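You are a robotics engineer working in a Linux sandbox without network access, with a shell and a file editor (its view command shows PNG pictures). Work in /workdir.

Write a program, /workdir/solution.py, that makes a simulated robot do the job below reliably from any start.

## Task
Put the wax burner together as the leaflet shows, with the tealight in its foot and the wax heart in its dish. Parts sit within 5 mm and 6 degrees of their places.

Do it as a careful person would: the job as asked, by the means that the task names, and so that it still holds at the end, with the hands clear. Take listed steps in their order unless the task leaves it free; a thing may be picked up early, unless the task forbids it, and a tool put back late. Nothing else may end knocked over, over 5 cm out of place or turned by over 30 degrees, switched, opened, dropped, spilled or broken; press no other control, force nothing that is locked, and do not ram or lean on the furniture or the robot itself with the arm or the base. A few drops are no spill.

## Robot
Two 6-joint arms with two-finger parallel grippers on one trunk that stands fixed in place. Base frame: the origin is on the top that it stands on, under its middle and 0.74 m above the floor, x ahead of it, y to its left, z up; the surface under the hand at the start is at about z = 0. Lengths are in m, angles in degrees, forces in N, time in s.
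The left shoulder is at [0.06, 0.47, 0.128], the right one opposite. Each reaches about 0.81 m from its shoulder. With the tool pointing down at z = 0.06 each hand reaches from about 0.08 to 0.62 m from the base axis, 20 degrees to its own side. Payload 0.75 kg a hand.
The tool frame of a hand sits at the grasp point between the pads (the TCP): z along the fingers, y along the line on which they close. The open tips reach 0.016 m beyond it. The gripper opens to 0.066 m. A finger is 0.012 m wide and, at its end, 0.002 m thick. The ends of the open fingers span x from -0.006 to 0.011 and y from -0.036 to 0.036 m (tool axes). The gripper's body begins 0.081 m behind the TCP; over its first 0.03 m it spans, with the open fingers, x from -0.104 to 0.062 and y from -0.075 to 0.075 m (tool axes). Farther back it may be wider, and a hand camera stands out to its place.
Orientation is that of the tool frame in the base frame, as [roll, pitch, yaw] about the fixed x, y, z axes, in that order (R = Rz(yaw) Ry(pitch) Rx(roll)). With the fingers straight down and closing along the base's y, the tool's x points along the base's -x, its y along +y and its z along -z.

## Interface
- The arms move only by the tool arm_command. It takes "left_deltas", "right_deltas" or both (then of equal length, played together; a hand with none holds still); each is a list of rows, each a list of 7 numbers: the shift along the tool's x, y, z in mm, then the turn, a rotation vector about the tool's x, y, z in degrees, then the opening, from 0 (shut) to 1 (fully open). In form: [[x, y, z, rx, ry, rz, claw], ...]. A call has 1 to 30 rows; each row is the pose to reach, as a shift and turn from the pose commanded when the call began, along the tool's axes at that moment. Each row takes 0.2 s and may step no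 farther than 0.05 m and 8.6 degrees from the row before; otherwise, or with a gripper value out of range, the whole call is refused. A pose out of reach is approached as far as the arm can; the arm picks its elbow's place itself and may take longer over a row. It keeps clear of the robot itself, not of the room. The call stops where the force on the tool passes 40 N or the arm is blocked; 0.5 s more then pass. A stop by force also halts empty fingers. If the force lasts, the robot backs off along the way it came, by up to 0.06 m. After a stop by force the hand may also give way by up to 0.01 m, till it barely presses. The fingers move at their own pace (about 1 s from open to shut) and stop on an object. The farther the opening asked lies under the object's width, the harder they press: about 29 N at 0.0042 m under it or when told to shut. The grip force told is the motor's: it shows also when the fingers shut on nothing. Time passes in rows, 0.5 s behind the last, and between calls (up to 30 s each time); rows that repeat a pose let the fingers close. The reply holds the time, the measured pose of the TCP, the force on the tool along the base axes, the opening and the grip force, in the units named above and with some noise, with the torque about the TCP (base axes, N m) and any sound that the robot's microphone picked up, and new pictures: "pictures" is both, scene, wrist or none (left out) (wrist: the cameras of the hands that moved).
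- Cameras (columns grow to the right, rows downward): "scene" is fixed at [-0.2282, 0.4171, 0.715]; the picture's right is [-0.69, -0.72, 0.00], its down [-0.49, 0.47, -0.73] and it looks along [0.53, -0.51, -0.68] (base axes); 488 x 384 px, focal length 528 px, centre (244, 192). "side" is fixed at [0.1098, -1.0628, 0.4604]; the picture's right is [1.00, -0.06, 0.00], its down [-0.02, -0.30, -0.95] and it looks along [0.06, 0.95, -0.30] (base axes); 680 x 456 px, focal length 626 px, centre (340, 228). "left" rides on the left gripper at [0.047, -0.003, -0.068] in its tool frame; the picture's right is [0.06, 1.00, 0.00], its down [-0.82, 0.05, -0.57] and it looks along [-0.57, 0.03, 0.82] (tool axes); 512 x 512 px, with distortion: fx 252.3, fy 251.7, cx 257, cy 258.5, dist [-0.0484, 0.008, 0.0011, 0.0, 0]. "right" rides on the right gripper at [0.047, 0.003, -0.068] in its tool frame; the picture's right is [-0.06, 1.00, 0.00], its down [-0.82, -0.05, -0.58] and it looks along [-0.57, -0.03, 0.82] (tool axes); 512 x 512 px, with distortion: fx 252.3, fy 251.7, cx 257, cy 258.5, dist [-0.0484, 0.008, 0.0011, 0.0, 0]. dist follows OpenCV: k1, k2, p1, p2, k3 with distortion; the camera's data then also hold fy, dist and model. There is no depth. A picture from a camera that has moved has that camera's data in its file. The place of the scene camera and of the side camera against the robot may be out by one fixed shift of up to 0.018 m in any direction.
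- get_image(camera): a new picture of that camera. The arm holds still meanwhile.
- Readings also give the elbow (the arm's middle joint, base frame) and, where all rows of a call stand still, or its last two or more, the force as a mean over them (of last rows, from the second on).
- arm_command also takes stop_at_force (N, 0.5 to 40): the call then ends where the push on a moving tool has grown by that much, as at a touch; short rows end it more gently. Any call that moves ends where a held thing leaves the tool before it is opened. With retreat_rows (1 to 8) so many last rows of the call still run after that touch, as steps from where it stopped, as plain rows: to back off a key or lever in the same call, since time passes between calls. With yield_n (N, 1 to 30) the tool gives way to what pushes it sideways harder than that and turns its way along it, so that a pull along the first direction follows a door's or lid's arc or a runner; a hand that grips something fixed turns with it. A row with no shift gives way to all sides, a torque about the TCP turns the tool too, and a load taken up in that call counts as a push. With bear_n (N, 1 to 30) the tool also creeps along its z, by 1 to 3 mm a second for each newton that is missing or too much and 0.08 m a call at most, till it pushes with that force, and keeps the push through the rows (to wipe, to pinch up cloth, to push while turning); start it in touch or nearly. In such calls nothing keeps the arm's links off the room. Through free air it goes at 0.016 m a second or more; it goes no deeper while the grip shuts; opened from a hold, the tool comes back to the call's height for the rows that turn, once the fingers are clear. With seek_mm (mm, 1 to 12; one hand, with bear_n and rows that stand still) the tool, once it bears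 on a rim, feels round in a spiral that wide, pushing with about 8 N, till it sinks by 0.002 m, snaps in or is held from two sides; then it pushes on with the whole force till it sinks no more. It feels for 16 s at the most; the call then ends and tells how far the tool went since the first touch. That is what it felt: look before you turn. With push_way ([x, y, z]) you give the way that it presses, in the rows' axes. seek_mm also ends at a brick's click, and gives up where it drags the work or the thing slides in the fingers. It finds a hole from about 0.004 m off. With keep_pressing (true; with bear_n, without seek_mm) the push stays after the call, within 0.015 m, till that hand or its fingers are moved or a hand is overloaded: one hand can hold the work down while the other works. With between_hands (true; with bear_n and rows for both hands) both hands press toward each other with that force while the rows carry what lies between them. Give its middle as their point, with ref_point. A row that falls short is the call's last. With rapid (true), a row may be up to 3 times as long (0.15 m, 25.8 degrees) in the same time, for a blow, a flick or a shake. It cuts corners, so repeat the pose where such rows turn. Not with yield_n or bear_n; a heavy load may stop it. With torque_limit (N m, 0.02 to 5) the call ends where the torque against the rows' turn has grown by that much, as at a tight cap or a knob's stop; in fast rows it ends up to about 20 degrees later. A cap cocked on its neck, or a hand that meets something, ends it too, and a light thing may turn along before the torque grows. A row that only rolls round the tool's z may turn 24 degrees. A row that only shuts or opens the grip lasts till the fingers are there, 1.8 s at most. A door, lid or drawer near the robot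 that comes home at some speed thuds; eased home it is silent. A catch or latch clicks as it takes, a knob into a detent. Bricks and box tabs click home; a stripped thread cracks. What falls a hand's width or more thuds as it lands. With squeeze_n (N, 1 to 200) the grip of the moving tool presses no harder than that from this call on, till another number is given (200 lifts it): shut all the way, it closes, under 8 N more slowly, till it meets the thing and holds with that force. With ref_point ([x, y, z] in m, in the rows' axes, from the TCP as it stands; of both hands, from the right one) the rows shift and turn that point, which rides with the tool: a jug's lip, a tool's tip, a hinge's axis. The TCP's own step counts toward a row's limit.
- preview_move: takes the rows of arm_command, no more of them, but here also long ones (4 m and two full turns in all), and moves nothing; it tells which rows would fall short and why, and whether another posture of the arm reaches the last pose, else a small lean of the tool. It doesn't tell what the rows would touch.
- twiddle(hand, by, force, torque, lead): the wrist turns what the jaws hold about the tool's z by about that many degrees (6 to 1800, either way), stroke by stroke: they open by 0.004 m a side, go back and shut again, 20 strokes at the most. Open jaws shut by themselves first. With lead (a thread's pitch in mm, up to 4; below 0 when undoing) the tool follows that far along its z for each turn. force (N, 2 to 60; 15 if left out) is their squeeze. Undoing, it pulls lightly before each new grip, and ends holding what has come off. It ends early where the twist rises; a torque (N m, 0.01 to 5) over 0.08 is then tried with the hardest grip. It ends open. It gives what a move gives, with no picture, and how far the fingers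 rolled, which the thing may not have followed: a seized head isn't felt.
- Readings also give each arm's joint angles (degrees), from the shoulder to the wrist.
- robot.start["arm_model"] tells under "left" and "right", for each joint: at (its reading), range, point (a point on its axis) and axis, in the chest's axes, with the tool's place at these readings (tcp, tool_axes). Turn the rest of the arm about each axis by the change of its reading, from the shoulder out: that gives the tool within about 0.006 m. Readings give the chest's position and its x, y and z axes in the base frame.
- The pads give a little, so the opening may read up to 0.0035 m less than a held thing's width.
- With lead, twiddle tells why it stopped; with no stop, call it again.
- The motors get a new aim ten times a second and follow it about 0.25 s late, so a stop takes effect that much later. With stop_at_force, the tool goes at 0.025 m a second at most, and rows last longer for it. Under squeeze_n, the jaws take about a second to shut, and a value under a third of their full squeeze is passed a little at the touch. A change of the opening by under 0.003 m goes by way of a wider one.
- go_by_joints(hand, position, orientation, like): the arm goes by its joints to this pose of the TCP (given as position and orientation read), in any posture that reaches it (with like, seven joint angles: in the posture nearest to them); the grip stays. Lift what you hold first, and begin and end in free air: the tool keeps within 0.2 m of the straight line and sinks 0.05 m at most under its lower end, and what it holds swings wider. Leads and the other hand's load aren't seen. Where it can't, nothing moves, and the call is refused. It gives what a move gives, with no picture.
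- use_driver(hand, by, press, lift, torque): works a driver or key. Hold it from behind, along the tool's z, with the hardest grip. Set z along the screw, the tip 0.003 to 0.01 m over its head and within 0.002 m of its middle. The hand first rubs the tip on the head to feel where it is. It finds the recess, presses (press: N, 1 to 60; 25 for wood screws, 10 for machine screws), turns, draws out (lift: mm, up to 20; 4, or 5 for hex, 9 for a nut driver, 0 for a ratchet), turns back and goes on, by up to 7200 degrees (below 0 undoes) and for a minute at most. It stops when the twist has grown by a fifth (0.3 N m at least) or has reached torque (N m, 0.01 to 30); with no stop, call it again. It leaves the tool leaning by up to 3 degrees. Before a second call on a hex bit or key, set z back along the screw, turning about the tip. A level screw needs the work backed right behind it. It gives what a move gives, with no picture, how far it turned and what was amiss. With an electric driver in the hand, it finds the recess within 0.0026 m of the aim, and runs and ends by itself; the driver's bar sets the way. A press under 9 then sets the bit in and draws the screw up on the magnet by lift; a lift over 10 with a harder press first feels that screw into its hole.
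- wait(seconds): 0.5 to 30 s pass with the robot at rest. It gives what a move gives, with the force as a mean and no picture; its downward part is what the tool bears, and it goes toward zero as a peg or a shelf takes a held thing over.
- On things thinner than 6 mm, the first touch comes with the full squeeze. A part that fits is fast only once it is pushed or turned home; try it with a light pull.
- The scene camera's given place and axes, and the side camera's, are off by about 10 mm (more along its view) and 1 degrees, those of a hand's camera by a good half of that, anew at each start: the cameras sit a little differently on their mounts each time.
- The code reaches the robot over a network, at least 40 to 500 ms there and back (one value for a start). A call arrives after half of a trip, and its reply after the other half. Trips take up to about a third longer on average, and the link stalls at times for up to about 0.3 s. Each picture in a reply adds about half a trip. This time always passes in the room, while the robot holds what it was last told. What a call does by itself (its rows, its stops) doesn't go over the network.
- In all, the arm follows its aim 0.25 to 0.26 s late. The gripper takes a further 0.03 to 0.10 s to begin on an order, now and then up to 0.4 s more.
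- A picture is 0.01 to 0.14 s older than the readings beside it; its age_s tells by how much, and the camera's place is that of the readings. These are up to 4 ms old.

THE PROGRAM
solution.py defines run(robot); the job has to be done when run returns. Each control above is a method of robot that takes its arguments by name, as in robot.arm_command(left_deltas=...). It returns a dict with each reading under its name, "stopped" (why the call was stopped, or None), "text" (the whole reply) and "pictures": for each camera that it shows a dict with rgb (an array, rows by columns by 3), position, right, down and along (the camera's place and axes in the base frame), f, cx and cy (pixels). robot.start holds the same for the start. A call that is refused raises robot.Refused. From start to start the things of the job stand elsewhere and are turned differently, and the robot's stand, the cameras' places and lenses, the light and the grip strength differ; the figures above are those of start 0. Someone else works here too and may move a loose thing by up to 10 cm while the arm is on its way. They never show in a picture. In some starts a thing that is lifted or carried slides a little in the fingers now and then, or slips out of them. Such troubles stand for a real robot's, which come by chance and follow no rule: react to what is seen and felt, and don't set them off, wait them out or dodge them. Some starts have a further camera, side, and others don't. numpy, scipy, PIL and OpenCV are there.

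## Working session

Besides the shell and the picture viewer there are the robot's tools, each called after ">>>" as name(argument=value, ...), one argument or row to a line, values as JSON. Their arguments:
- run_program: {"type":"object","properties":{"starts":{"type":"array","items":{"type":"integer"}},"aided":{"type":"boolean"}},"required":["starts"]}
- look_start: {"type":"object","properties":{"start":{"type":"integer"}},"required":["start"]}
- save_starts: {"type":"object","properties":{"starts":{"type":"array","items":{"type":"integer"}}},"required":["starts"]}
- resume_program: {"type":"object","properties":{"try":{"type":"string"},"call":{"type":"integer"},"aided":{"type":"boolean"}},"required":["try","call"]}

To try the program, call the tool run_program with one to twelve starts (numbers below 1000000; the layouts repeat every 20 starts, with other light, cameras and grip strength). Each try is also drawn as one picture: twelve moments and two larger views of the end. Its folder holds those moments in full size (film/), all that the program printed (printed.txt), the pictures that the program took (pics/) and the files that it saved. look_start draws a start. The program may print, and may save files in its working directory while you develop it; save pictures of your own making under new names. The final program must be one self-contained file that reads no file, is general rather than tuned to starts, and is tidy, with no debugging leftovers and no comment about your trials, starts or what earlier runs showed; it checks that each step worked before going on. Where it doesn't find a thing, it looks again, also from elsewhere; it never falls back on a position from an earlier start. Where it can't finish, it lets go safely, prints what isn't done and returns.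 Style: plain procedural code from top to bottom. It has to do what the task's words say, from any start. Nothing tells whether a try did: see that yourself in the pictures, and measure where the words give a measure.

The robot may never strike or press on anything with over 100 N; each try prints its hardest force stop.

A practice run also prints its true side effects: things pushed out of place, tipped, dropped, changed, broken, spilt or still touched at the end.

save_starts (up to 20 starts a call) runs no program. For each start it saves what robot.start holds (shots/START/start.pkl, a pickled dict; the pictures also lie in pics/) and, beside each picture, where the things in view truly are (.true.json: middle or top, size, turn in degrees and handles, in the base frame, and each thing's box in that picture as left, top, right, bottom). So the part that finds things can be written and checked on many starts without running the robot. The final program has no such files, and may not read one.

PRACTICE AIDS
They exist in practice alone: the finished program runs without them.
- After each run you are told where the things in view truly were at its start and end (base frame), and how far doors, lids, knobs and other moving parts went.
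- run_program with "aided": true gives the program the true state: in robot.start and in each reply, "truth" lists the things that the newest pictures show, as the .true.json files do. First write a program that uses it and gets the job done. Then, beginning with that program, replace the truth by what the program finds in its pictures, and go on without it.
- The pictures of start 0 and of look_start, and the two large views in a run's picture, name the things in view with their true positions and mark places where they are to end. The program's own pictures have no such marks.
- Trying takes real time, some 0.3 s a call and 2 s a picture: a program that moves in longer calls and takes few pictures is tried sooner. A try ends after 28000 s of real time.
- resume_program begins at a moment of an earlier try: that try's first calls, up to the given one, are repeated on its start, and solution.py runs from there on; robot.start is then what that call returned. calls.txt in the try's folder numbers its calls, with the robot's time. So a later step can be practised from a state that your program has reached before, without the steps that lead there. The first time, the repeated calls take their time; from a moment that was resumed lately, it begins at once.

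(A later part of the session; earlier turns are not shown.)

```bash
cd /workdir && cat src/30_find.py src/40_plan.py; cat dev/exp_drop.py; cat dev/build.py
```

```text
# ---------------------------------------------------------------- finding the parts

def kind_of(name):
    return name.split()[0]


def ground_at(points):
    return BOARD_TOP * (np.abs(points[..., :2]) < BOARD_HALF).all(-1)


def middle_of(name):
    return apply(world["parts"][name], UP * HEIGHT[kind_of(name)] / 2)


def seat_of(name):
    """The pose in which a part belongs. The dish has some play, which the heart shares."""
    seat = world["parts"]["foot"] @ frame(origin=SEATS[name])
    if name == "heart" and "dish" in world["seated"]:
        return shifted(seat, (middle_of("dish") - seat[:3, 3]) * [0.5, 0.5, 0])
    return seat


def miss_of(name, pose):
    """How far a pose is from the part's seat: its shift, its tilt and its turn."""
    seat = seat_of(name)
    turn = np.arctan2(pose[:3, 0] @ seat[:3, 1], pose[:3, 0] @ seat[:3, 0])
    return pose[:3, 3] - seat[:3, 3], tilt_of(pose), wrapped(turn, PERIOD.get(kind_of(name), 1e-6))


def fit_part(kind, guess, views, doubt=spread(0.004, 5), reaches=(14, 8, 5, 3, 2)):
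    """A part's pose near a guess, and the share of its outline that the views bear out."""
    if kind not in PERIOD:
        axis = np.r_[0, 0, 0, guess[:3, 2]]
        no_spin = np.eye(6) - 0.999 * np.outer(axis, axis)
        doubt = no_spin @ doubt @ no_spin
    outline, over_foot = OUTLINE[kind], guess[2, 3] - BOARD_TOP - HEIGHT["foot"]
    if kind == "leg" and guess[2, 2] > 0.9 and over_foot < 0:
        outline = partial(outline, sunk=0.02)
    elif kind == "tealight" and over_foot > 0.003:
        outline = partial(outline, hovering=True)
    pose, _, counts, shares = fit_pose(outline, guess, doubt, views, reaches)
    return pose, np.mean(shares * np.minimum(counts / 15, 1))


def fit_held(kind, tool, held, views):
    """Like fit_part for a held part, which mainly slides and swings in the plane between the fingers."""
    lever = np.eye(6)
    lever[:3, 3:] = np.cross(np.eye(3), held[:3, 3] - PAD).T
    lever = np.kron(np.eye(2), tool[:3, :3]) @ lever
    twist = 6 if kind == "heart" else 1.5  # the heart settles on its curved flanks
    doubt = lever @ spread(np.array([0.003, 0.0005, 0.003]), np.array([1.5, 5, twist])) @ lever.T
    best = fit_part(kind, tool @ held, views, doubt)
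    for swing, slide in np.mgrid[-24:25:12, 0:0.011:0.01].reshape(2, -1).T if best[1] < 0.7 else ():
        slip = frame(rot([0, swing * DEG, 0]), PAD + [0, 0, slide]) @ frame(origin=-PAD)
        fit = fit_part(kind, tool @ slip @ held, views, doubt)
        if fit[1] > best[1] + 0.08:
            best = fit
    return best


def patches(kind, view, level, low, high):
    """The patches of a kind's colour between two corners, each as its points, for a part lying at this level."""
    cell, height = 0.002, level + (RADIUS[kind] if kind == "leg" else 0.8 * HEIGHT[kind])
    points, colours, seen = top_view(view, height, low, high, cell)
    points[..., 2] = level if level > BOARD_TOP else ground_at(points)
    light, red, blue = tone(colours)
    mask = (COLOUR[kind](light, red, blue) & seen & (light > 105 * (kind == "tealight"))).astype(np.uint8)
    width = {"leg": 3, "ring": 5}.get(kind, 7)
    mask = cv2.morphologyEx(cv2.medianBlur(mask, 3), cv2.MORPH_OPEN, np.ones((width, width), np.uint8))
    _, labels, stats, _ = cv2.connectedComponentsWithStats(mask)
    area = 2 * RADIUS[kind] * max(HEIGHT[kind], 1.5 * RADIUS[kind])
    misfit = np.abs(np.log(stats[1:, 4] * cell ** 2 / area))
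    return [points[labels == index + 1] for index in np.argsort(misfit)[:6] if misfit[index] < 1.3]


def guesses(kind, patch):
    """The ways in which a part could lie to make this patch."""
    middle = patch.mean(0)
    if kind != "leg":
        turns = {"heart": range(0, 360, 45), "ring": range(0, 120, 12), "foot": range(-60, 60, 15)}.get(kind, [0])
        return [shifted(spin(turn * DEG), middle) for turn in turns]
    way = np.linalg.svd((patch - middle) * [1, 1, 0], full_matrices=False)[2][0]
    poses = []
    for along in (way, -way):
        end = middle + along * ((patch - middle) @ along).min()
        poses.append(frame(origin=end + along * RADIUS[kind]))
        poses.append(frame(rot(np.cross(UP, along) * np.pi / 2), end + UP * RADIUS[kind]))
    return poses


def spot(name, view):
    """The pose that best explains a patch of the part's colour, and how well; other parts are left out."""
    kind = kind_of(name)
    others = [middle_of(other) for other in world["parts"] if other != name and kind_of(other) == kind]
    doubt = spread(np.array([0.015, 0.015, 0.002 + 0.15 * RADIUS[kind]]), np.array([10, 10, 20]))
    regions = [(BOARD_TOP, (-0.34, -0.5), (LEAFLET_EDGE + 0.02, 0.5))]
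    if name in ("ring", "dish", "heart") and "leg 3" in world["seated"]:
        seat = seat_of(name)[:3, 3]
        regions.append((seat[2], seat - 0.08, seat + 0.08))
    fits = [fit_part(kind, guess, [view], doubt, (12, 7, 4, 2)) for region in regions
            for patch in patches(kind, view, *region) for guess in guesses(kind, patch)]
    fits = [fit for fit in fits if all(length(apply(fit[0], UP * HEIGHT[kind] / 2) - m) > 0.02 for m in others)]
    return max(fits, key=lambda fit: fit[1], default=(None, 0.0))


def burner_outline(eye):
    """The foot with the legs and the ring, as far as they are in."""
    rigid = [name for name in world["seated"] if kind_of(name) in ("leg", "ring")]
    return foot_outline(eye) + [edge for name in rigid for edge in placed(OUTLINE[kind_of(name)], SEATS[name], eye)]


def follow_burner(views):
    """Updates where the burner stands and lines the views up on it; False if they don't show it there."""
    last = world["parts"]["foot"]
    guess = shifted(spin(np.arctan2(last[1, 0], last[0, 0])), [*last[:2, 3], BOARD_TOP])
    level = spread(np.array([0.004, 0.004, 1e-5]), np.array([0.01, 0.01, 2]))
    foot, _, counts, _ = fit_pose(burner_outline, guess, level, views, (12, 7, 4, 2))
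    note("  burner", show(foot), counts)  #DBG
    if counts.max() < 50:
        return False
    for view in views:
        seen = fit_pose(burner_outline, foot, spread(0.001, 0.1), [view], (3, 2))[0]
        view["camera"] = foot @ inv(seen) @ view["camera"]
    world["parts"].update({name: foot @ inv(guess) @ world["parts"][name] for name in world["seated"]}, foot=foot)
    return True


# ---------------------------------------------------------------- room to move
# Hands and loads are sets of balls (x, y, z, radius); what stands about is a set of
# upright cylinders (x, y, top, radius).

def hand_balls(opening):
    fingers = [*finger_balls(1, opening), *finger_balls(-1, opening)]
    rail = [[x, y, -0.1, 0.03] for x in (-0.02, 0.02) for y in (-0.056, -0.028, 0, 0.028, 0.056)]
    bracket = [[x, y, -0.1, 0.03] for x in (-0.055, -0.088) for y in (-0.015, 0.015)]
    return np.array(fingers + rail + bracket + [[0.05, 0, -0.075, 0.03], [0, 0, -0.15, 0.06], [0, 0, -0.2, 0.06]])


def part_balls(kind):
    if kind == "leg":
        return np.array([[0, 0, z, RADIUS[kind]] for z in np.linspace(0.005, 0.091, 12)])
    points = np.vstack([circle(UP * z, share * RADIUS[kind], 16)[0] for z in (0, HEIGHT[kind]) for share in (0.6, 1)])
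    return np.c_[points, np.zeros(len(points))]


def carried(pose, balls):
    return np.c_[apply(pose, balls[:, :3]), balls[:, 3]]


def obstacles(*left_out):
    things = [[*apply(arms["left"]["base"], [x, 0, top]), radius] for x, top, radius in POST]
    things += [[*holder[:2], HOLDER_TOP, HOLDER_RADIUS] for holder in HOLDERS]
    things += [[*rest[:2], REST_TOP, REST_RADIUS] for rest in RESTS]
    for name, pose in world["parts"].items():
        kind = kind_of(name)
        if name in left_out:
            continue
        if kind in ("ring", "dish"):
            inner, outer = (RING_INSIDE, RADIUS[kind]) if kind == "ring" else (DISH_INSIDE, RADIUS[kind])
            radius = (outer + 0.012 * (name == "dish" and name in world["seated"]) - inner) / 2
            points = circle(UP * HEIGHT[kind], inner + radius, 36)[0]
        else:
            radius = RADIUS[kind]
            points = np.linspace(0 * UP, UP * HEIGHT[kind], 10 if kind == "leg" else 2)
        things += [[x, y, z + radius * np.sin(tilt_of(pose)), radius] for x, y, z in apply(pose, points)]
    return np.array(things)


def gaps_to(things, points):
    aside = length(points[:, None, :2] - things[:, :2]) - things[:, 3]
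    return np.maximum(aside, points[:, None, 2] - things[:, 2]).min(1)


def clearance(balls, things, other_hand=None):
    """The least gap between the balls and the table, the leaflet, the things and the other hand."""
    x, y, z, radius = balls.T
    gaps = [gaps_to(things, balls), z - ground_at(balls),
            np.max([(LEAFLET_EDGE - x) * np.cos(LEAFLET_LEAN) + z * np.sin(LEAFLET_LEAN), abs(y) - 0.29, z - 0.27], 0)]
    if other_hand is not None:
        gaps.append((length(balls[:, None, :3] - other_hand[:, :3]) - other_hand[:, 3]).min(1) - 0.015)
    return (np.min(gaps, 0) - radius).min()


def balls_of(hand):
    return carried(tool_pose(hand), hand_balls(opening_of(hand)))


def strain(hand, joints):
    """How awkward a posture is; infinite if it is out of reach, leans back to the wall or grazes the post."""
    arm, (_, shoulder, elbow, roll, pitch, twist) = arms[hand], joints / DEG
    waist = frame(rot(UP * joints[0]), arm["shoulder"])
    back = apply(arm["base"] @ waist, rot([0, joints[1] - 11 * DEG, 0]) @ [0.3, 0, 0])
    post = inv(waist)[:2, 3]
    post[0] = max(0, post[0] - arm["links"][:2] @ np.cos(np.cumsum(joints[1:3])))
    if not (-112 < shoulder < -14 and 28 < elbow < 150 and abs(roll) < 100 and 18 < pitch < 120
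            and abs(twist) < 160 and abs(back[1]) < WALL and length(post) > 0.09):
        return np.inf
    return ((max(0, 55 - elbow) / 20) ** 2 + (max(0, -85 - shoulder) / 20) ** 2 + (roll / 60) ** 2
            + (max(0, abs(pitch - 72) - 32) / 15) ** 2 + (twist / 130) ** 2)


def within_reach(hand, pose):
    """The pose, drawn toward or away from the shoulder as far as the arm needs."""
    outward = unit((pose[:3, 3] - shoulder_of(hand)) * [1, 1, 0])
    poses = (shifted(pose, outward * step) for step in sorted(np.arange(-0.15, 0.15, 0.01), key=abs))
    return next((p for p in poses if strain(hand, joints_for(hand, p)) < np.inf), pose)


def travel(hand, goal, load=np.zeros((0, 4))):
    """Goes up, across and down to the goal, as low as leaves the hand and its load good room."""
    start, things, neighbour = tool_pose(hand), obstacles(), balls_of(other(hand))
    balls, routes = np.vstack([hand_balls(opening_of(hand)), load]), []
    for height in np.arange(min(start[2, 3], goal[2, 3]), 0.3, 0.015):
        ends = [within_reach(hand, shifted(pose, UP * max(0, height - pose[2, 3]))) for pose in (start, goal)]
        way = way_through(hand, joints_for(hand, ends[0]), ends[1:], 0.015)
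        poses = [true_pose(arms[hand], joints, arms[hand]["errors"]) for joints in way]
        if any(strain(hand, joints) == np.inf for joints in way):
            poses = [within_reach(hand, pose) for pose in poses]
            ends[1:1] = poses[2:-2:3]
        routes.append((min(clearance(carried(pose, balls), things, neighbour) for pose in poses), ends))
        if routes[-1][0] > 0.014:
            break
    note(" travel", hand, "height", height * 1000, "gap", max(r[0] for r in routes) * 1000)  #DBG
    stops = max(routes, key=lambda route: round(route[0], 3))[1]
    stops = [stop for stop in stops if min(length(stop[:3, 3] - end[:3, 3]) for end in (start, goal)) > 0.002]
    move(hand, *stops, goal, speed=0.1 if len(load) else 0.15)


def park(hand):
    parked = lookout_pose(hand, PARKED)
    if length(step_between(tool_pose(hand), parked)[:3]) > 0.03:
        travel(hand, parked)


def viewpoint(hand, neighbour, name, target, elevation, swing, distance, unlike=0 * UP):
    """A free tool pose, with its cost, whose camera sees a part at the target from about this elevation,
    side (in degrees) and distance. It keeps clear of the neighbour's balls and of one line of sight."""
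    things, balls = obstacles(), hand_balls(FULL_OPENING)
    neighbour = np.vstack([neighbour, neighbour - [0, 0, 0.035, 0]])
    in_burner = length((target - middle_of("foot"))[:2]) < 0.03
    screens = obstacles(name, *world["seated"] * int(in_burner))
    screens = screens[screens[:, 2] > 0.06]
    beyond = 0.11 if kind_of(name) == "leg" else -0.02  # a leg doesn't show against another one
    away, options = target - shoulder_of(hand), []
    for rise, turn, farther in np.mgrid[-30:31:10, -60:61:10, 0:0.21:0.03].reshape(3, -1).T:
        pose = pointing(np.arctan2(away[1], away[0]) + (swing + turn) * DEG, (68 - elevation - rise) * DEG, target)
        sight = pose[:3, :3] @ rot([0, -22 * DEG, 0]) @ UP
        pose = shifted(pose, -sight * (distance + farther)) @ frame(origin=-arms[hand]["mount"][:3, 3])
        free = gaps_to(screens, target + np.outer(np.linspace(-distance, beyond, 40), sight)).min()
        cost = (rise / 15) ** 2 + (turn / 30) ** 2 + farther / 0.04 + strain(hand, joints_for(hand, pose))
        options.append((cost + np.clip((0.02 - free) / 0.002, 0, 8) + 30 * max(0, 0.5 - length(sight - unlike)), pose))
    for cost, pose in sorted(options, key=lambda option: option[0]):
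        if cost < np.inf and clearance(carried(pose, balls), things, neighbour) > 0.016:
            return cost, pose
    return np.inf, lookout_pose(hand, PARKED)


# ---------------------------------------------------------------- grips

def grips(kind):
    """Ways to hold a part: the tool's pose in the part's frame, the width held, and a cost."""
    for tilt in np.radians([-30, -15, 0, 10, 20, 30, 40, 50] + [-58, -45, 60, 68] * (kind == "leg")):
        cost = ((tilt / DEG - 5) / 30) ** 2
        dip = 0.006 * abs(np.sin(tilt))  # a tilted finger reaches lower with its corner
        if kind == "tealight":
            sites = [(0, 0, UP * (0.0115 + dip / 2), 0.038, 0)]
        elif kind == "leg":
            cost += 4 * (-35 * DEG < tilt < 0)  # the camera would see the leg end-on
            back = -0.0035 * np.sign(tilt) * (abs(tilt) > 35 * DEG)  # keeps the fingers off the ground if it lies
            sites = [(0, 0, [back, 0, z], 0.01, extra) for z, extra in ((0.058, 0), (0.074, 0.7), (0.042, 1))]
        elif kind == "dish":
            sites = [(0, side * DISH_FLARE, [0, side * 0.0392, 0.021 + dip], 0.004, 0) for side in (1, -1)]
        elif kind == "ring":
            sites = [(angle + side * np.pi / 2, 0, rot(UP * angle) @ [0.045, 0, z], 0.022, extra + 2 * np.sin(1.5 * angle))
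                     for angle in np.radians(np.arange(0, 120, 15)) for side in (1, -1)
                     for z, extra in ((0.003, 0), (0.0065 + dip, 3))]
        else:
            sites = [((heading + half) * DEG, 0, [x, y, 0.0105 + dip / 2], width, 0) for half in (0, 180)
                     for heading, x, y, width in ((0, 0.006, 0, 0.0355), (-48, 0.002, 0.004, 0.032), (48, 0.002, -0.004, 0.032))]
        for heading, lean, place, width, extra in sites:
            pose = frame(rot([-lean, 0, 0]), place) @ pointing(heading, tilt, 0 * UP) @ frame(origin=-PAD)
            yield pose, width, cost + extra


def raised(pose, distance):
    """The tool drawn back from a grip, halfway between along its fingers and straight up."""
    return shifted(pose, unit(UP - pose[:3, 2]) * distance)


def best_turn(hand, kind, pose, grip, balls, things):
    """Of the turns that leave a part looking the same, the one at which the grip is easiest: cost and pose."""
    options = []
    for turn in np.arange(0, 359 * DEG, PERIOD.get(kind, 15 * DEG)):
        tool = pose @ spin(turn) @ grip
        options.append((strain(hand, joints_for(hand, tool)), tool, pose @ spin(turn)))
    best = np.inf, None
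    for cost, tool, turned in sorted(options, key=lambda option: option[0]):
        if cost < best[0] and strain(hand, joints_for(hand, shifted(tool, UP * 0.04))) < np.inf:
            gap = min(clearance(carried(raised(tool, distance), balls), things) for distance in (0, 0.025, 0.05))
            cost += (max(0, 0.007 - gap) / 0.005) ** 2 if gap > -0.003 else np.inf
            best = min(best, (cost, turned), key=lambda option: option[0])
    return best


def plan_move(name, targets):
    """The easiest way to take a part to one of the targets; its cost is infinite if there is none."""
    kind, things, best = kind_of(name), obstacles(name), {"cost": np.inf}
    # The fingers open less wide where there is little room for them, as inside the dish.
    options = [(cost + extra, hand, grip, width, width + spare, width + (0.005 if kind == "heart" else 0.012))
               for grip, width, cost in grips(kind) for spare, extra in ((0.02, 0), (0.008, 0.7)) for hand in HANDS]
    for cost, hand, grip, width, before, after in sorted(options, key=lambda option: option[0]):
        if cost >= best["cost"]:
            break
        taking, source = best_turn(hand, kind, world["parts"][name], grip, hand_balls(before), things)
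        for target in targets if cost + taking < best["cost"] else ():
            putting, turned = best_turn(hand, kind, target, grip, hand_balls(after), things)
            if cost + taking + putting < best["cost"]:
                best = {"name": name, "cost": cost + taking + putting, "hand": hand, "grip": grip, "source": source,
                        "target": turned, "width": width, "before": before, "after": after}
    if best["cost"] < np.inf: note("PLAN", name, best["hand"], best["cost"], "grip", show(best["grip"]), "open", best["before"] * 1000, "take", show(best["source"] @ best["grip"]), "put", show(best["target"] @ best["grip"]))  #DBG
    return best


def free_place(kind, near, *left_out):
    """A spot on the mat or in front of the board, near a point, where a part of this kind has room."""
    places = np.array([[x, y, 0] for x in np.r_[-0.19, -0.06:0.07:0.02] for y in np.arange(-0.24, 0.25, 0.02)])
    places[:, 2] = ground_at(places)
    room = gaps_to(obstacles(*left_out), places) - max(RADIUS[kind], HEIGHT[kind] / 2)
    return places[np.argmax(np.minimum(room, 0.06) - 0.1 * length(places - near))]


def plan_detour(name):
    """The easiest way to lay a part flat on a free spot, where it can be gripped afresh."""
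    kind = kind_of(name)
    lying = frame(rot([0, np.pi / 2, 0]), [-HEIGHT[kind] / 2, 0, RADIUS[kind]]) if kind == "leg" else np.eye(4)
    places = [free_place(kind, [0, y, 0], name) for y in (-0.13, 0.13)]
    return plan_move(name, [shifted(spin(turn * DEG) @ lying, place) for place in places for turn in range(0, 360, 30)])


# test only: drops parts once in mid-carry. hundreds digit of the start picks the parts
import os
_n = int(os.getcwd().split("start")[-1]) if "start" in os.getcwd() else 100
_rng = np.random.default_rng(_n)
_drop = {1: ["tealight", "ring", "dish", "heart"], 2: ["leg 1", "leg 2", "leg 3"], 3: ["ring", "heart"], 4: ["dish", "heart"], 5: []}[_n // 100 % 10]
_send, _travel, _armed = send, travel, []
def travel(hand, goal, load=np.zeros((0, 4))):
    if len(load) and world["load"]["name"] in _drop:
        _drop.remove(world["load"]["name"]); _armed.append(1)
    _travel(hand, goal, load)
def send(hand, commands, **o):
    if not _armed: return _send(hand, commands, **o)
    _armed.clear(); k = int(_rng.integers(1, len(commands) - 2)); _send(hand, commands[:k], **o); arm = arms[hand]
    note("DROP", world["load"]["name"], k, len(commands), show(tool_pose(hand) @ world["load"]["held"]))
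    set_opening(hand, world["load"]["width"] + .014); set_opening(hand, 0, SQUEEZE)
    arm.update(stopped=True); raise InterruptedError("dropped")
import sys,glob
final='--final' in sys.argv
exp=[a for a in sys.argv[1:] if a.endswith('.py')]
s=''.join(open(f).read() for f in sorted(glob.glob('/workdir/src/*.py')))
open('/workdir/dev/core.py','w').write(s)
if final: s=''.join(l for l in s.splitlines(True) if not l.rstrip().endswith('#DBG'))
if '--from' in sys.argv:  # --from run call
    sys.path.insert(0,'/workdir/dev'); from ld import *
    d,call=sys.argv[sys.argv.index('--from')+1:][:2]
    t=[t for c,n,t in load(d) if n=='checkpoint' and c==int(call)][0]
    s+='\nSTATE=%r\n'%pickle.dumps((t[1],t[2])).hex()
for e in exp: s+='\n\n'+open(e).read()
open('/workdir/solution.py','w').write(s.rstrip()+'\n')
compile(s,'solution.py','exec')
```

>>> run_program(
  starts=[207,212,205,113,308,410],
  aided=true,
)

```text
start 207: the program ran to its end; ended at 1060 s after 362 calls; force stops 0; side effects: none; picture: runs/017_start207/film.png
truly, at the start (base frame, m): white tealight middle [0.138, 0.042, 0.015], turned -120.0 degrees; brass leg middle [0.203, 0.07, 0.058], turned -90.0 degrees; brass leg middle [0.203, 0.125, 0.058], turned -90.0 degrees; brass leg middle [0.203, 0.18, 0.058], turned -90.0 degrees; wooden ring middle [0.323, 0.125, 0.027], turned -60.0 degrees; green wax dish middle [0.293, -0.29, 0.024], turned -76.0 degrees; large pink wax heart middle [0.184, -0.353, 0.017], turned -92.0 degrees; burner foot middle [0.273, -0.06, 0.02], turned -90.0 degrees; wax burner board middle [0.273, -0.06, 0.013], turned -90.0 degrees; wax burner leaflet middle [0.529, -0.052, 0.133], turned -91.0 degrees
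truly, at the end (base frame, m): white tealight middle [0.273, -0.059, 0.032], turned -78.0 degrees; brass leg middle [0.25, -0.1, 0.065], turned -108.0 degrees; brass leg middle [0.319, -0.06, 0.065], turned 75.0 degrees; brass leg middle [0.25, -0.02, 0.065], turned -77.0 degrees; wooden ring middle [0.273, -0.06, 0.107], turned -90.0 degrees; green wax dish middle [0.272, -0.06, 0.116], turned -81.0 degrees; large pink wax heart middle [0.272, -0.059, 0.115], turned -89.0 degrees; burner foot middle [0.273, -0.06, 0.02], turned -90.0 degrees; wax burner board middle [0.273, -0.06, 0.013], turned -90.0 degrees; wax burner leaflet middle [0.529, -0.052, 0.133], turned -91.0 degrees
The wax burner is put together.

start 212: the program ran to its end; ended at 692 s after 202 calls; force stops 0; side effects: none; picture: runs/017_start212/film.png
truly, at the start (base frame, m): white tealight middle [0.397, -0.073, 0.017], turned -89.0 degrees; brass leg middle [0.203, 0.12, 0.058], turned -90.0 degrees; brass leg middle [0.203, 0.175, 0.058], turned -90.0 degrees; brass leg middle [0.203, 0.23, 0.058], turned -90.0 degrees; wooden ring middle [0.323, 0.175, 0.027], turned -60.0 degrees; green wax dish middle [0.353, -0.187, 0.024], turned 28.0 degrees; large pink wax heart middle [0.197, -0.146, 0.017], turned 135.0 degrees; burner foot middle [0.273, -0.01, 0.02], turned -90.0 degrees; wax burner board middle [0.273, -0.01, 0.013], turned -90.0 degrees; wax burner leaflet middle [0.533, -0.01, 0.133], turned -90.0 degrees
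truly, at the end (base frame, m): white tealight middle [0.273, -0.01, 0.032], turned -90.0 degrees; brass leg middle [0.078, 0.191, 0.005], turned -169.0 degrees; brass leg middle [0.203, 0.175, 0.058], turned -90.0 degrees; brass leg middle [0.203, 0.23, 0.058], turned -90.0 degrees; wooden ring middle [0.323, 0.175, 0.027], turned -60.0 degrees; green wax dish middle [0.353, -0.187, 0.024], turned 28.0 degrees; large pink wax heart middle [0.197, -0.146, 0.017], turned 135.0 degrees; burner foot middle [0.273, -0.01, 0.02], turned -90.0 degrees; wax burner board middle [0.273, -0.01, 0.013], turned -90.0 degrees; wax burner leaflet middle [0.533, -0.01, 0.133], turned -90.0 degrees
Not put in place: leg 1, leg 2, leg 3, ring, dish, heart

start 205: the program ran to its end; ended at 833 s after 255 calls; force stops 0; side effects: none; picture: runs/017_start205/film.png
truly, at the start (base frame, m): white tealight middle [0.114, -0.245, 0.017], turned 1.0 degrees; brass leg middle [0.153, 0.17, 0.058], turned -90.0 degrees; brass leg middle [0.153, 0.225, 0.058], turned -90.0 degrees; brass leg middle [0.153, 0.28, 0.058], turned -90.0 degrees; wooden ring middle [0.273, 0.225, 0.027], turned -60.0 degrees; green wax dish middle [0.238, -0.194, 0.024], turned 150.0 degrees; large pink wax heart middle [0.112, -0.187, 0.017], turned -115.0 degrees; wax burner leaflet middle [0.473, 0.005, 0.133], turned -91.0 degrees; burner foot middle [0.223, 0.04, 0.02], turned -90.0 degrees; wax burner board middle [0.223, 0.04, 0.013], turned -90.0 degrees
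truly, at the end (base frame, m): white tealight middle [0.223, 0.04, 0.032], turned 1.0 degrees; brass leg middle [0.2, 0.0, 0.065], turned -60.0 degrees; brass leg middle [0.04, 0.211, 0.005], turned -165.0 degrees; brass leg middle [0.153, 0.28, 0.058], turned -90.0 degrees; wooden ring middle [0.273, 0.225, 0.027], turned -60.0 degrees; green wax dish middle [0.238, -0.194, 0.024], turned 150.0 degrees; large pink wax heart middle [0.112, -0.187, 0.017], turned -115.0 degrees; burner foot middle [0.223, 0.04, 0.02], turned -90.0 degrees; wax burner board middle [0.223, 0.04, 0.013], turned -90.0 degrees; wax burner leaflet middle [0.473, 0.005, 0.133], turned -91.0 degrees
Not put in place: leg 2, leg 3, ring, dish, heart

start 113: the program ran to its end; ended at 1092 s after 386 calls; force stops 0; side effects: none; picture: runs/017_start113/film.png
truly, at the start (base frame, m): white tealight middle [0.159, -0.005, 0.017], turned -30.0 degrees; brass leg middle [0.203, 0.22, 0.058], turned -90.0 degrees; brass leg middle [0.203, 0.275, 0.058], turned -90.0 degrees; brass leg middle [0.203, 0.33, 0.058], turned -90.0 degrees; wooden ring middle [0.323, 0.275, 0.027], turned -60.0 degrees; green wax dish middle [0.338, -0.18, 0.024], turned 66.0 degrees; large pink wax heart middle [0.109, 0.098, 0.008], turned -33.0 degrees; burner foot middle [0.273, 0.09, 0.02], turned -90.0 degrees; wax burner board middle [0.273, 0.09, 0.013], turned -90.0 degrees; wax burner leaflet middle [0.526, 0.111, 0.133], turned -91.0 degrees
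truly, at the end (base frame, m): white tealight middle [0.273, 0.089, 0.032], turned -30.0 degrees; brass leg middle [0.25, 0.05, 0.065], turned -90.0 degrees; brass leg middle [0.319, 0.09, 0.065], turned -90.0 degrees; brass leg middle [0.25, 0.13, 0.065], turned -105.0 degrees; wooden ring middle [0.273, 0.09, 0.107], turned -90.0 degrees; green wax dish middle [0.272, 0.09, 0.116], turned 93.0 degrees; large pink wax heart middle [0.272, 0.091, 0.115], turned -89.0 degrees; burner foot middle [0.273, 0.09, 0.02], turned -90.0 degrees; wax burner board middle [0.273, 0.09, 0.013], turned -90.0 degrees; wax burner leaflet middle [0.526, 0.111, 0.133], turned -91.0 degrees
The wax burner is put together.

start 308: the program ran to its end; ended at 1074 s after 353 calls; force stops 0; side effects: none; picture: runs/017_start308/film.png
truly, at the start (base frame, m): white tealight middle [0.137, -0.314, 0.016], turned 168.0 degrees; brass leg middle [0.153, 0.12, 0.058], turned -90.0 degrees; brass leg middle [0.153, 0.175, 0.058], turned -90.0 degrees; brass leg middle [0.153, 0.23, 0.058], turned -90.0 degrees; wooden ring middle [0.273, 0.175, 0.027], turned -60.0 degrees; green wax dish middle [0.313, -0.177, 0.024], turned -172.0 degrees; large pink wax heart middle [0.105, 0.07, 0.017], turned 31.0 degrees; wax burner leaflet middle [0.483, -0.01, 0.133], turned -90.0 degrees; burner foot middle [0.223, -0.01, 0.02], turned -90.0 degrees; wax burner board middle [0.223, -0.01, 0.013], turned -90.0 degrees
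truly, at the end (base frame, m): white tealight middle [0.277, -0.117, 0.032], turned 103.0 degrees; brass leg middle [0.323, -0.118, 0.065], turned -92.0 degrees; brass leg middle [0.251, -0.079, 0.065], turned -105.0 degrees; brass leg middle [0.207, 0.122, 0.058], turned -90.0 degrees; wooden ring middle [0.282, -0.052, 0.055], turned -62.0 degrees; green wax dish middle [0.367, -0.284, 0.024], turned -172.0 degrees; large pink wax heart middle [0.16, -0.037, 0.017], turned 31.0 degrees; burner foot middle [0.277, -0.117, 0.02], turned -90.0 degrees; wax burner board middle [0.277, -0.118, 0.013], turned -90.0 degrees; wax burner leaflet middle [0.504, -0.024, 0.133], turned -90.0 degrees
Not put in place: ring, dish, heart

start 410: the program ran to its end; ended at 976 s after 345 calls; force stops 0; side effects: none; picture: runs/017_start410/film.png
truly, at the start (base frame, m): white tealight middle [0.192, -0.09, 0.017], turned 60.0 degrees; brass leg middle [0.153, 0.22, 0.058], turned -90.0 degrees; brass leg middle [0.153, 0.275, 0.058], turned -90.0 degrees; brass leg middle [0.153, 0.33, 0.058], turned -90.0 degrees; wooden ring middle [0.273, 0.275, 0.027], turned -60.0 degrees; green wax dish middle [0.084, -0.191, 0.022], turned -97.0 degrees; large pink wax heart middle [0.272, -0.178, 0.017], turned -53.0 degrees; wax burner leaflet middle [0.474, 0.031, 0.133], turned -89.0 degrees; burner foot middle [0.223, 0.09, 0.02], turned -90.0 degrees; wax burner board middle [0.223, 0.09, 0.013], turned -90.0 degrees
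truly, at the end (base frame, m): white tealight middle [0.224, 0.09, 0.032], turned 60.0 degrees; brass leg middle [0.2, 0.05, 0.065], turned -90.0 degrees; brass leg middle [0.269, 0.09, 0.065], turned -97.0 degrees; brass leg middle [0.2, 0.13, 0.065], turned -105.0 degrees; wooden ring middle [0.223, 0.09, 0.107], turned -90.0 degrees; green wax dish middle [0.224, 0.089, 0.116], turned -119.0 degrees; large pink wax heart middle [0.223, 0.09, 0.115], turned -89.0 degrees; burner foot middle [0.223, 0.09, 0.02], turned -90.0 degrees; wax burner board middle [0.223, 0.09, 0.013], turned -90.0 degrees; wax burner leaflet middle [0.474, 0.031, 0.133], turned -89.0 degrees
The wax burner is put together.
```

```bash
cd /workdir/dev && cat lg.sh; grep -n "TRUE wax burner\|TRUE burner\|DROP\|STOP\|CHECKPOINT\|NOT SEEN" ../runs/017_start308/log.txt | cut -c1-170 | head -70
```

```text
#!/bin/bash
# lg.sh run [from-call] [to-call]
grep -v "  kit\|  move\| travel\| viewpoint\|  burner\|  grip.*-> .* 0\.[0-9]$\|KEYS\|mount\|gains\|spot kit" /workdir/runs/$1/log.txt | awk -v a=${2:-0} -v b=${3:-9999} '{n=substr($1,2)+0; if(n>=a&&n<=b)print}' | cut -c1-${W:-170}
8:[0]    TRUE wax burner leaflet [260   0 133] yaw -90.0 tilt 0
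9:[0]    TRUE burner foot [ 0  0 20] yaw -90.0 tilt 0
10:[0]    TRUE wax burner board [ 0  0 13] yaw -90.0 tilt 0
48:[31] CHECKPOINT tealight 106.5
65:[40]   kit NOT SEEN right [28] [0.15]
68:[42]   kit NOT SEEN right [12] [0.1]
84:[52]   kit NOT SEEN right [27] [1.]
166:[90] CHECKPOINT leg 1 241.4
227:[123] CHECKPOINT leg 2 339.8
253:[139] STOP InterruptedError the left arm has stopped short
268:[146]    TRUE burner foot [  54 -108   20] yaw -90.0 tilt 0
269:[146]    TRUE wax burner board [  54 -108   13] yaw -90.0 tilt 0
270:[146]    TRUE wax burner leaflet [281 -14 133] yaw -90.0 tilt 0
271:[146]   kit NOT SEEN left [0] [0.]
275:[148]   kit NOT SEEN left [1] [0.01]
281:[150]   kit NOT SEEN left [0] [0.]
286:[152]   kit NOT SEEN left [0] [0.]
290:[154]   kit NOT SEEN left [1] [0.01]
295:[157]   kit NOT SEEN left [0] [0.]
299:[159]   kit NOT SEEN left [0] [0.]
304:[161]   kit NOT SEEN left [1] [0.]
309:[163]   kit NOT SEEN left [0] [0.]
315:[167]   kit NOT SEEN right [0] [0.]
321:[170]   kit NOT SEEN right [0] [0.]
324:[172]   kit NOT SEEN right [0] [0.]
327:[174]   kit NOT SEEN right [0] [0.]
330:[176]   kit NOT SEEN right [0] [0.]
339:[182]   kit NOT SEEN right [1] [0.02]
340:[183]   kit NOT SEEN left [0] [0.]
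346:[186]   kit NOT SEEN right [0] [0.]
347:[187]   kit NOT SEEN left [1] [0.01]
360:[194]   kit NOT SEEN right [3] [0.02]
364:[196]   kit NOT SEEN right [2] [0.02]
368:[196] CHECKPOINT leg 3 554.1
372:[199]   kit NOT SEEN right [0] [0.]
378:[203]   kit NOT SEEN left [2] [0.01]
383:[205]   kit NOT SEEN left [1] [0.]
390:[208]   kit NOT SEEN right [2] [0.02]
394:[210]   kit NOT SEEN right [0] [0.]
402:[213]   kit NOT SEEN left [0] [0.]
407:[215]   kit NOT SEEN left [1] [0.]
414:[218]   kit NOT SEEN right [3] [0.02]
418:[220]   kit NOT SEEN right [0] [0.]
426:[223]   kit NOT SEEN left [0] [0.]
431:[225]   kit NOT SEEN left [0] [0.]
435:[227]   kit NOT SEEN left [2] [0.01]
443:[233]   kit NOT SEEN right [1] [0.01]
446:[235]   kit NOT SEEN right [0] [0.]
449:[237]   kit NOT SEEN right [0] [0.]
452:[239]   kit NOT SEEN right [0] [0.]
461:[245]   kit NOT SEEN right [0] [0.]
462:[246]   kit NOT SEEN left [0] [0.]
468:[249]   kit NOT SEEN right [0] [0.]
469:[250]   kit NOT SEEN left [0] [0.]
482:[257]    TRUE burner foot [  54 -107   20] yaw -90.0 tilt 0
483:[257]   kit NOT SEEN right [1] [0.]
487:[259]   kit NOT SEEN right [0] [0.]
491:[259] CHECKPOINT ring 762.2
497:[262]   kit NOT SEEN left [0] [0.]
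501:[264]   kit NOT SEEN left [3] [0.01]
506:[266]   kit NOT SEEN left [4] [0.01]
511:[268]   kit NOT SEEN left [0] [0.]
515:[270]   kit NOT SEEN left [1] [0.01]
523:[275]   kit NOT SEEN right [2] [0.03]
526:[277]   kit NOT SEEN right [1] [0.02]
529:[279]   kit NOT SEEN right [1] [0.02]
532:[281]   kit NOT SEEN right [2] [0.04]
537:[284] DROP ring 19 33 (74.2 -33.8 137.8 | -0.5 0.4 131.0)
540:[286] STOP InterruptedError dropped
550:[293]   kit NOT SEEN right [1] [0.01]
```

View /workdir/runs/017_start308/film.png

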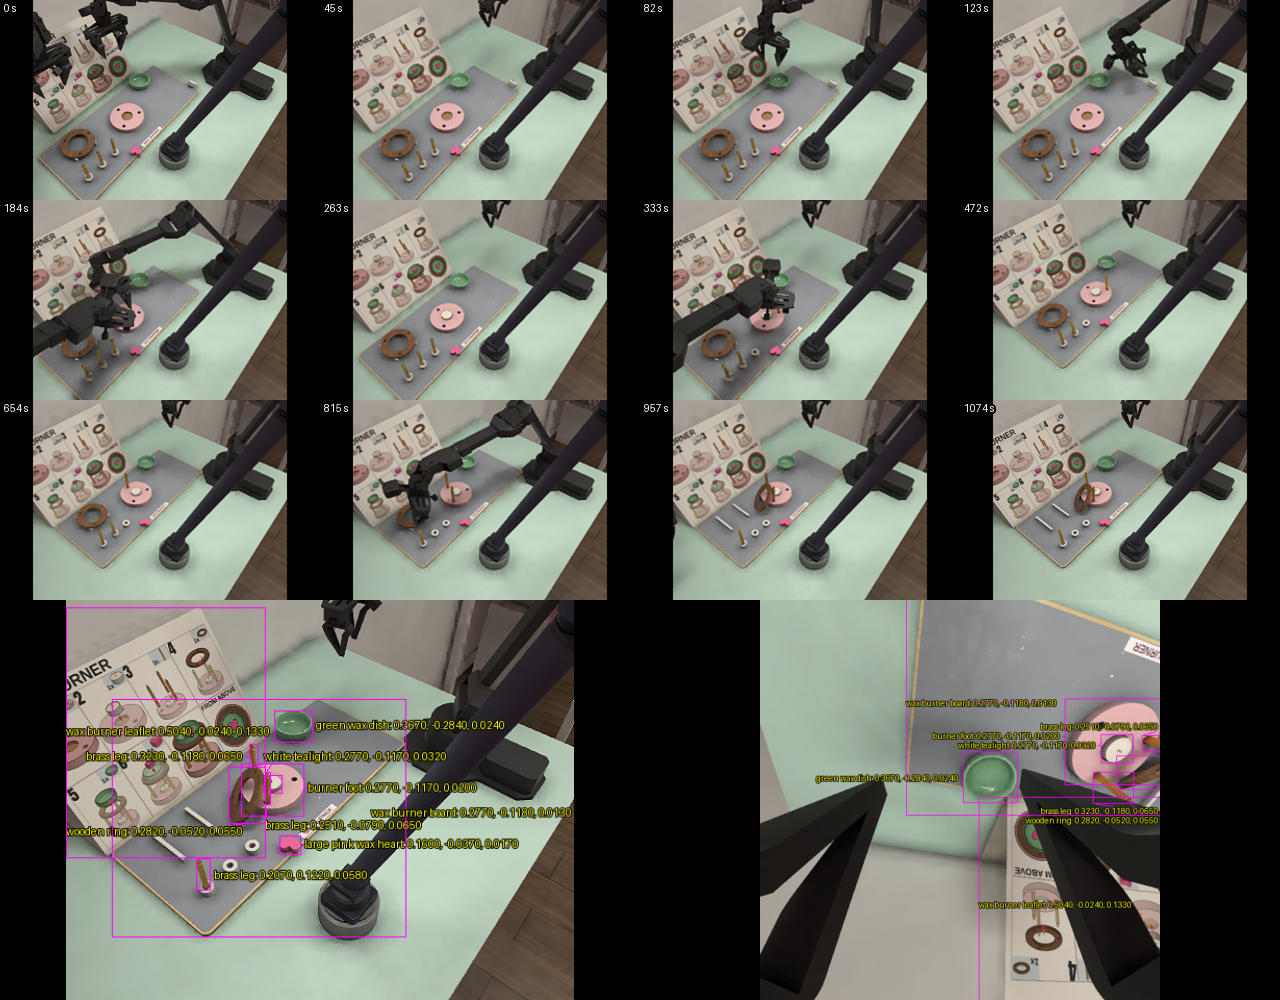

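```bash
cd /workdir/dev && awk '{n=substr($1,2)+0; if(n>=123&&n<=150)print}' ../runs/017_start308/log.txt | cut -c1-260; sed -n 125,150p ../runs/017_start308/calls.txt | cut -c1-220
```

```text
[123]   kit left [115] [0.68] tool moved (-0.4 -0.1 0.1 | -0.0 0.0 0.0)
[123]   burner (-0.1 0.2 9.0 | 0.0 -0.0 -0.2) [114 102]
[123] INSPECT leg 1 (-23.1 -39.4 17.2 | -0.1 -0.1 -74.9) 0.93
[123] SEATED? leg 1 [0.08 0.21 0.23] 0.12 -0.0
[123] CHECKPOINT leg 2 339.8
[123]  viewpoint left [np.float64(1.5), np.float64(1.6)]
[123]  travel left height 140.99 gap 18.71
[125]   move left (-121.1 209.4 126.0 | 167.6 23.0 -150.7) miss (0.0 -0.6 1.3 | -0.3 0.2 0.0) F [0.0, 0.1, 0.2] w 65.7
[126]   kit left [127] [0.55] tool moved (-0.1 -0.4 0.2 | 0.2 0.2 0.0)
[126]  viewpoint left [np.float64(2.6), np.float64(2.5)]
[126]  travel left height 142.54 gap 19.58
[128]   move left (-60.0 213.2 141.2 | 174.4 -2.2 -68.3) miss (0.1 -0.3 1.2 | 0.0 0.0 0.1) F [-0.6, -0.6, -0.6] w 65.7
[129]   kit left [199] [0.79] tool moved (0.7 -0.4 0.0 | -0.0 0.1 0.0)
[129] INSPECT leg 2 (-70.2 185.4 10.6 | 0.3 0.1 -0.0) 0.88
[129] PLAN leg 2 left 0.04 grip (1.0 0.0 69.4 | -180.0 10.0 180.0) open 30.0 take (-69.7 184.0 79.9 | 170.6 2.4 -104.8) put (46.5 -0.8 86.4 | 171.3 5.0 -119.5)
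[129]  travel left height 142.41 gap 19.61
[130]   move left (-71.1 189.3 144.7 | 170.6 2.4 -104.8) miss (0.6 -0.3 0.8 | -0.1 -0.1 -0.0) F [-0.1, -1.2, 0.1] w 65.7
[131]   grip left 30.0 -> 29.7 0.1
[132]   kit left [85] [0.44] tool moved (-0.1 0.2 -0.2 | -0.0 0.1 0.0)
[132]   approach (-69.9 185.2 10.7 | 0.4 0.2 -75.0) 0.85 miss [ -5.18   0.03 -65.18]
[133]   move left (-69.8 185.4 100.0 | 170.7 2.4 -104.8) miss (-0.1 -1.3 1.2 | -0.1 0.1 -0.1) F [0.0, -0.5, -0.7] w 29.7
[134]   kit left [55] [0.33] tool moved (0.3 0.1 -0.1 | -0.0 -0.0 0.0)
[134]   approach (-70.0 185.5 10.7 | 0.3 0.0 -75.0) 0.88 miss [ -3.57   0.04 -20.78]
[135]   move left (-69.7 184.2 80.0 | 170.6 2.6 -104.8) miss (-0.0 0.7 0.6 | 0.1 0.1 -0.1) F [-0.7, 1.1, 0.3] w 29.7
[136]   kit left [51] [0.32] tool moved (-0.1 -0.6 0.3 | -0.1 -0.0 0.0)
[136]   approach (-70.0 185.7 10.8 | 0.2 0.0 -75.0) 0.92 miss [-0.19 -0.08 -0.79]
[137]   grip left 0.0 -> 8.9 20.1
[138]   move left (-69.6 183.7 111.2 | 170.5 2.6 -104.7) miss (0.7 -0.2 -0.0 | 0.3 -0.2 0.2) F [1.0, -2.2, 0.2] w 9.0
[138]  travel left height 111.22 gap 14.73
[139] TEXT stopped in row 18 (left hand): the held thing left the tool; the commanded pose is now the measured one
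[139] STOP InterruptedError the left arm has stopped short
[140]   grip left 22.0 -> 22.1 0.0
[141]   move left (29.0 28.9 171.2 | 172.3 4.3 -117.8) miss (-3.2 2.7 4.0 | -0.4 -0.2 -0.5) F [-1.3, 3.4, -1.8] w 22.1
[142]   move left (24.6 33.8 205.1 | 171.8 4.5 -117.3) miss (-2.5 2.4 4.0 | -0.5 -0.3 -0.4) F [-1.1, 2.6, -1.4] w 22.1
[143]  viewpoint left [np.float64(0.2), np.float64(0.4)]
[143]  travel left height 124.98 gap 32.95
[144]   move left (-4.6 69.7 125.0 | 159.2 15.9 -125.8) miss (0.2 -0.8 -0.9 | 0.2 0.1 0.1) F [1.3, -2.3, 0.1] w 22.1
[145]   grip left 66.0 -> 65.7 0.1
[146]    TRUE white tealight [  54 -107   32] yaw 103.0 tilt 0
[146]    TRUE brass leg [  31 -147   65] yaw -90.0 tilt 0
[146]    TRUE brass leg [-18  81  58] yaw -74.0 tilt 7
[146]    TRUE brass leg [-16 132  58] yaw -90.0 tilt 0
[146]    TRUE wooden ring [104  78  27] yaw -60.0 tilt 0
[146]    TRUE green wax dish [ 144 -274   24] yaw -172.0 tilt 0
[146]    TRUE large pink wax heart [-63 -27  17] yaw 31.0 tilt 0
[146]    TRUE burner foot [  54 -108   20] yaw -90.0 tilt 0
[146]    TRUE wax burner board [  54 -108   13] yaw -90.0 tilt 0
[146]    TRUE wax burner leaflet [281 -14 133] yaw -90.0 tilt 0
[146]   kit NOT SEEN left [0] [0.]
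[146]  viewpoint left [np.float64(0.5), np.float64(0.5)]
[146]  travel left height 124.15 gap 46.88
[147]   move left (36.7 82.7 125.0 | 154.1 -2.7 -84.4) miss (0.0 1.4 -0.8 | 0.2 0.1 -0.2) F [-0.4, 0.6, -0.6] w 65.7
[148]   kit NOT SEEN left [1] [0.01]
[148]   burner (-2.6 0.1 9.0 | 0.0 -0.0 -0.7) [1 4]
[148] INSPECT leg 2 (31.4 27.3 9.0 | 1.3 0.5 -61.7) 0.0
[148]  viewpoint left [np.float64(0.0), np.float64(0.1)]
[148]  travel left height 124.15 gap 48.84
[149]   move left (26.8 79.4 180.6 | -178.0 -0.1 -93.8) miss (0.4 0.8 -0.2 | 0.1 0.0 -0.0) F [-0.8, 0.4, -0.2] w 65.7
[150]   kit NOT SEEN left [0] [0.]
[150] SEARCH leg 2 [31.38 27.35  0.  ] 0.97 (31.4 -168.2 9.6 | -4.8 0.1 0.0)
[150]  viewpoint left [np.float64(0.4), np.float64(0.7)]
[150]  travel left height 140.39 gap 19.93
125 353.0 s arm_command
126 353.3 s get_image
127 361.1 s arm_command
128 363.5 s arm_command
129 364.0 s get_image
130 368.0 s arm_command
131 370.5 s arm_command
132 370.9 s get_image
133 374.7 s arm_command
134 375.1 s get_image
135 378.4 s arm_command
136 378.8 s get_image
137 382.0 s arm_command
138 385.1 s arm_command
139 389.5 s arm_command
140 391.7 s arm_command
141 394.9 s arm_command
142 397.4 s arm_command
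143 398.4 s go_by_joints
144 404.4 s arm_command
145 406.9 s arm_command
146 407.3 s get_image
147 413.9 s arm_command
148 414.3 s get_image
149 421.1 s arm_command
150 421.5 s get_image
```

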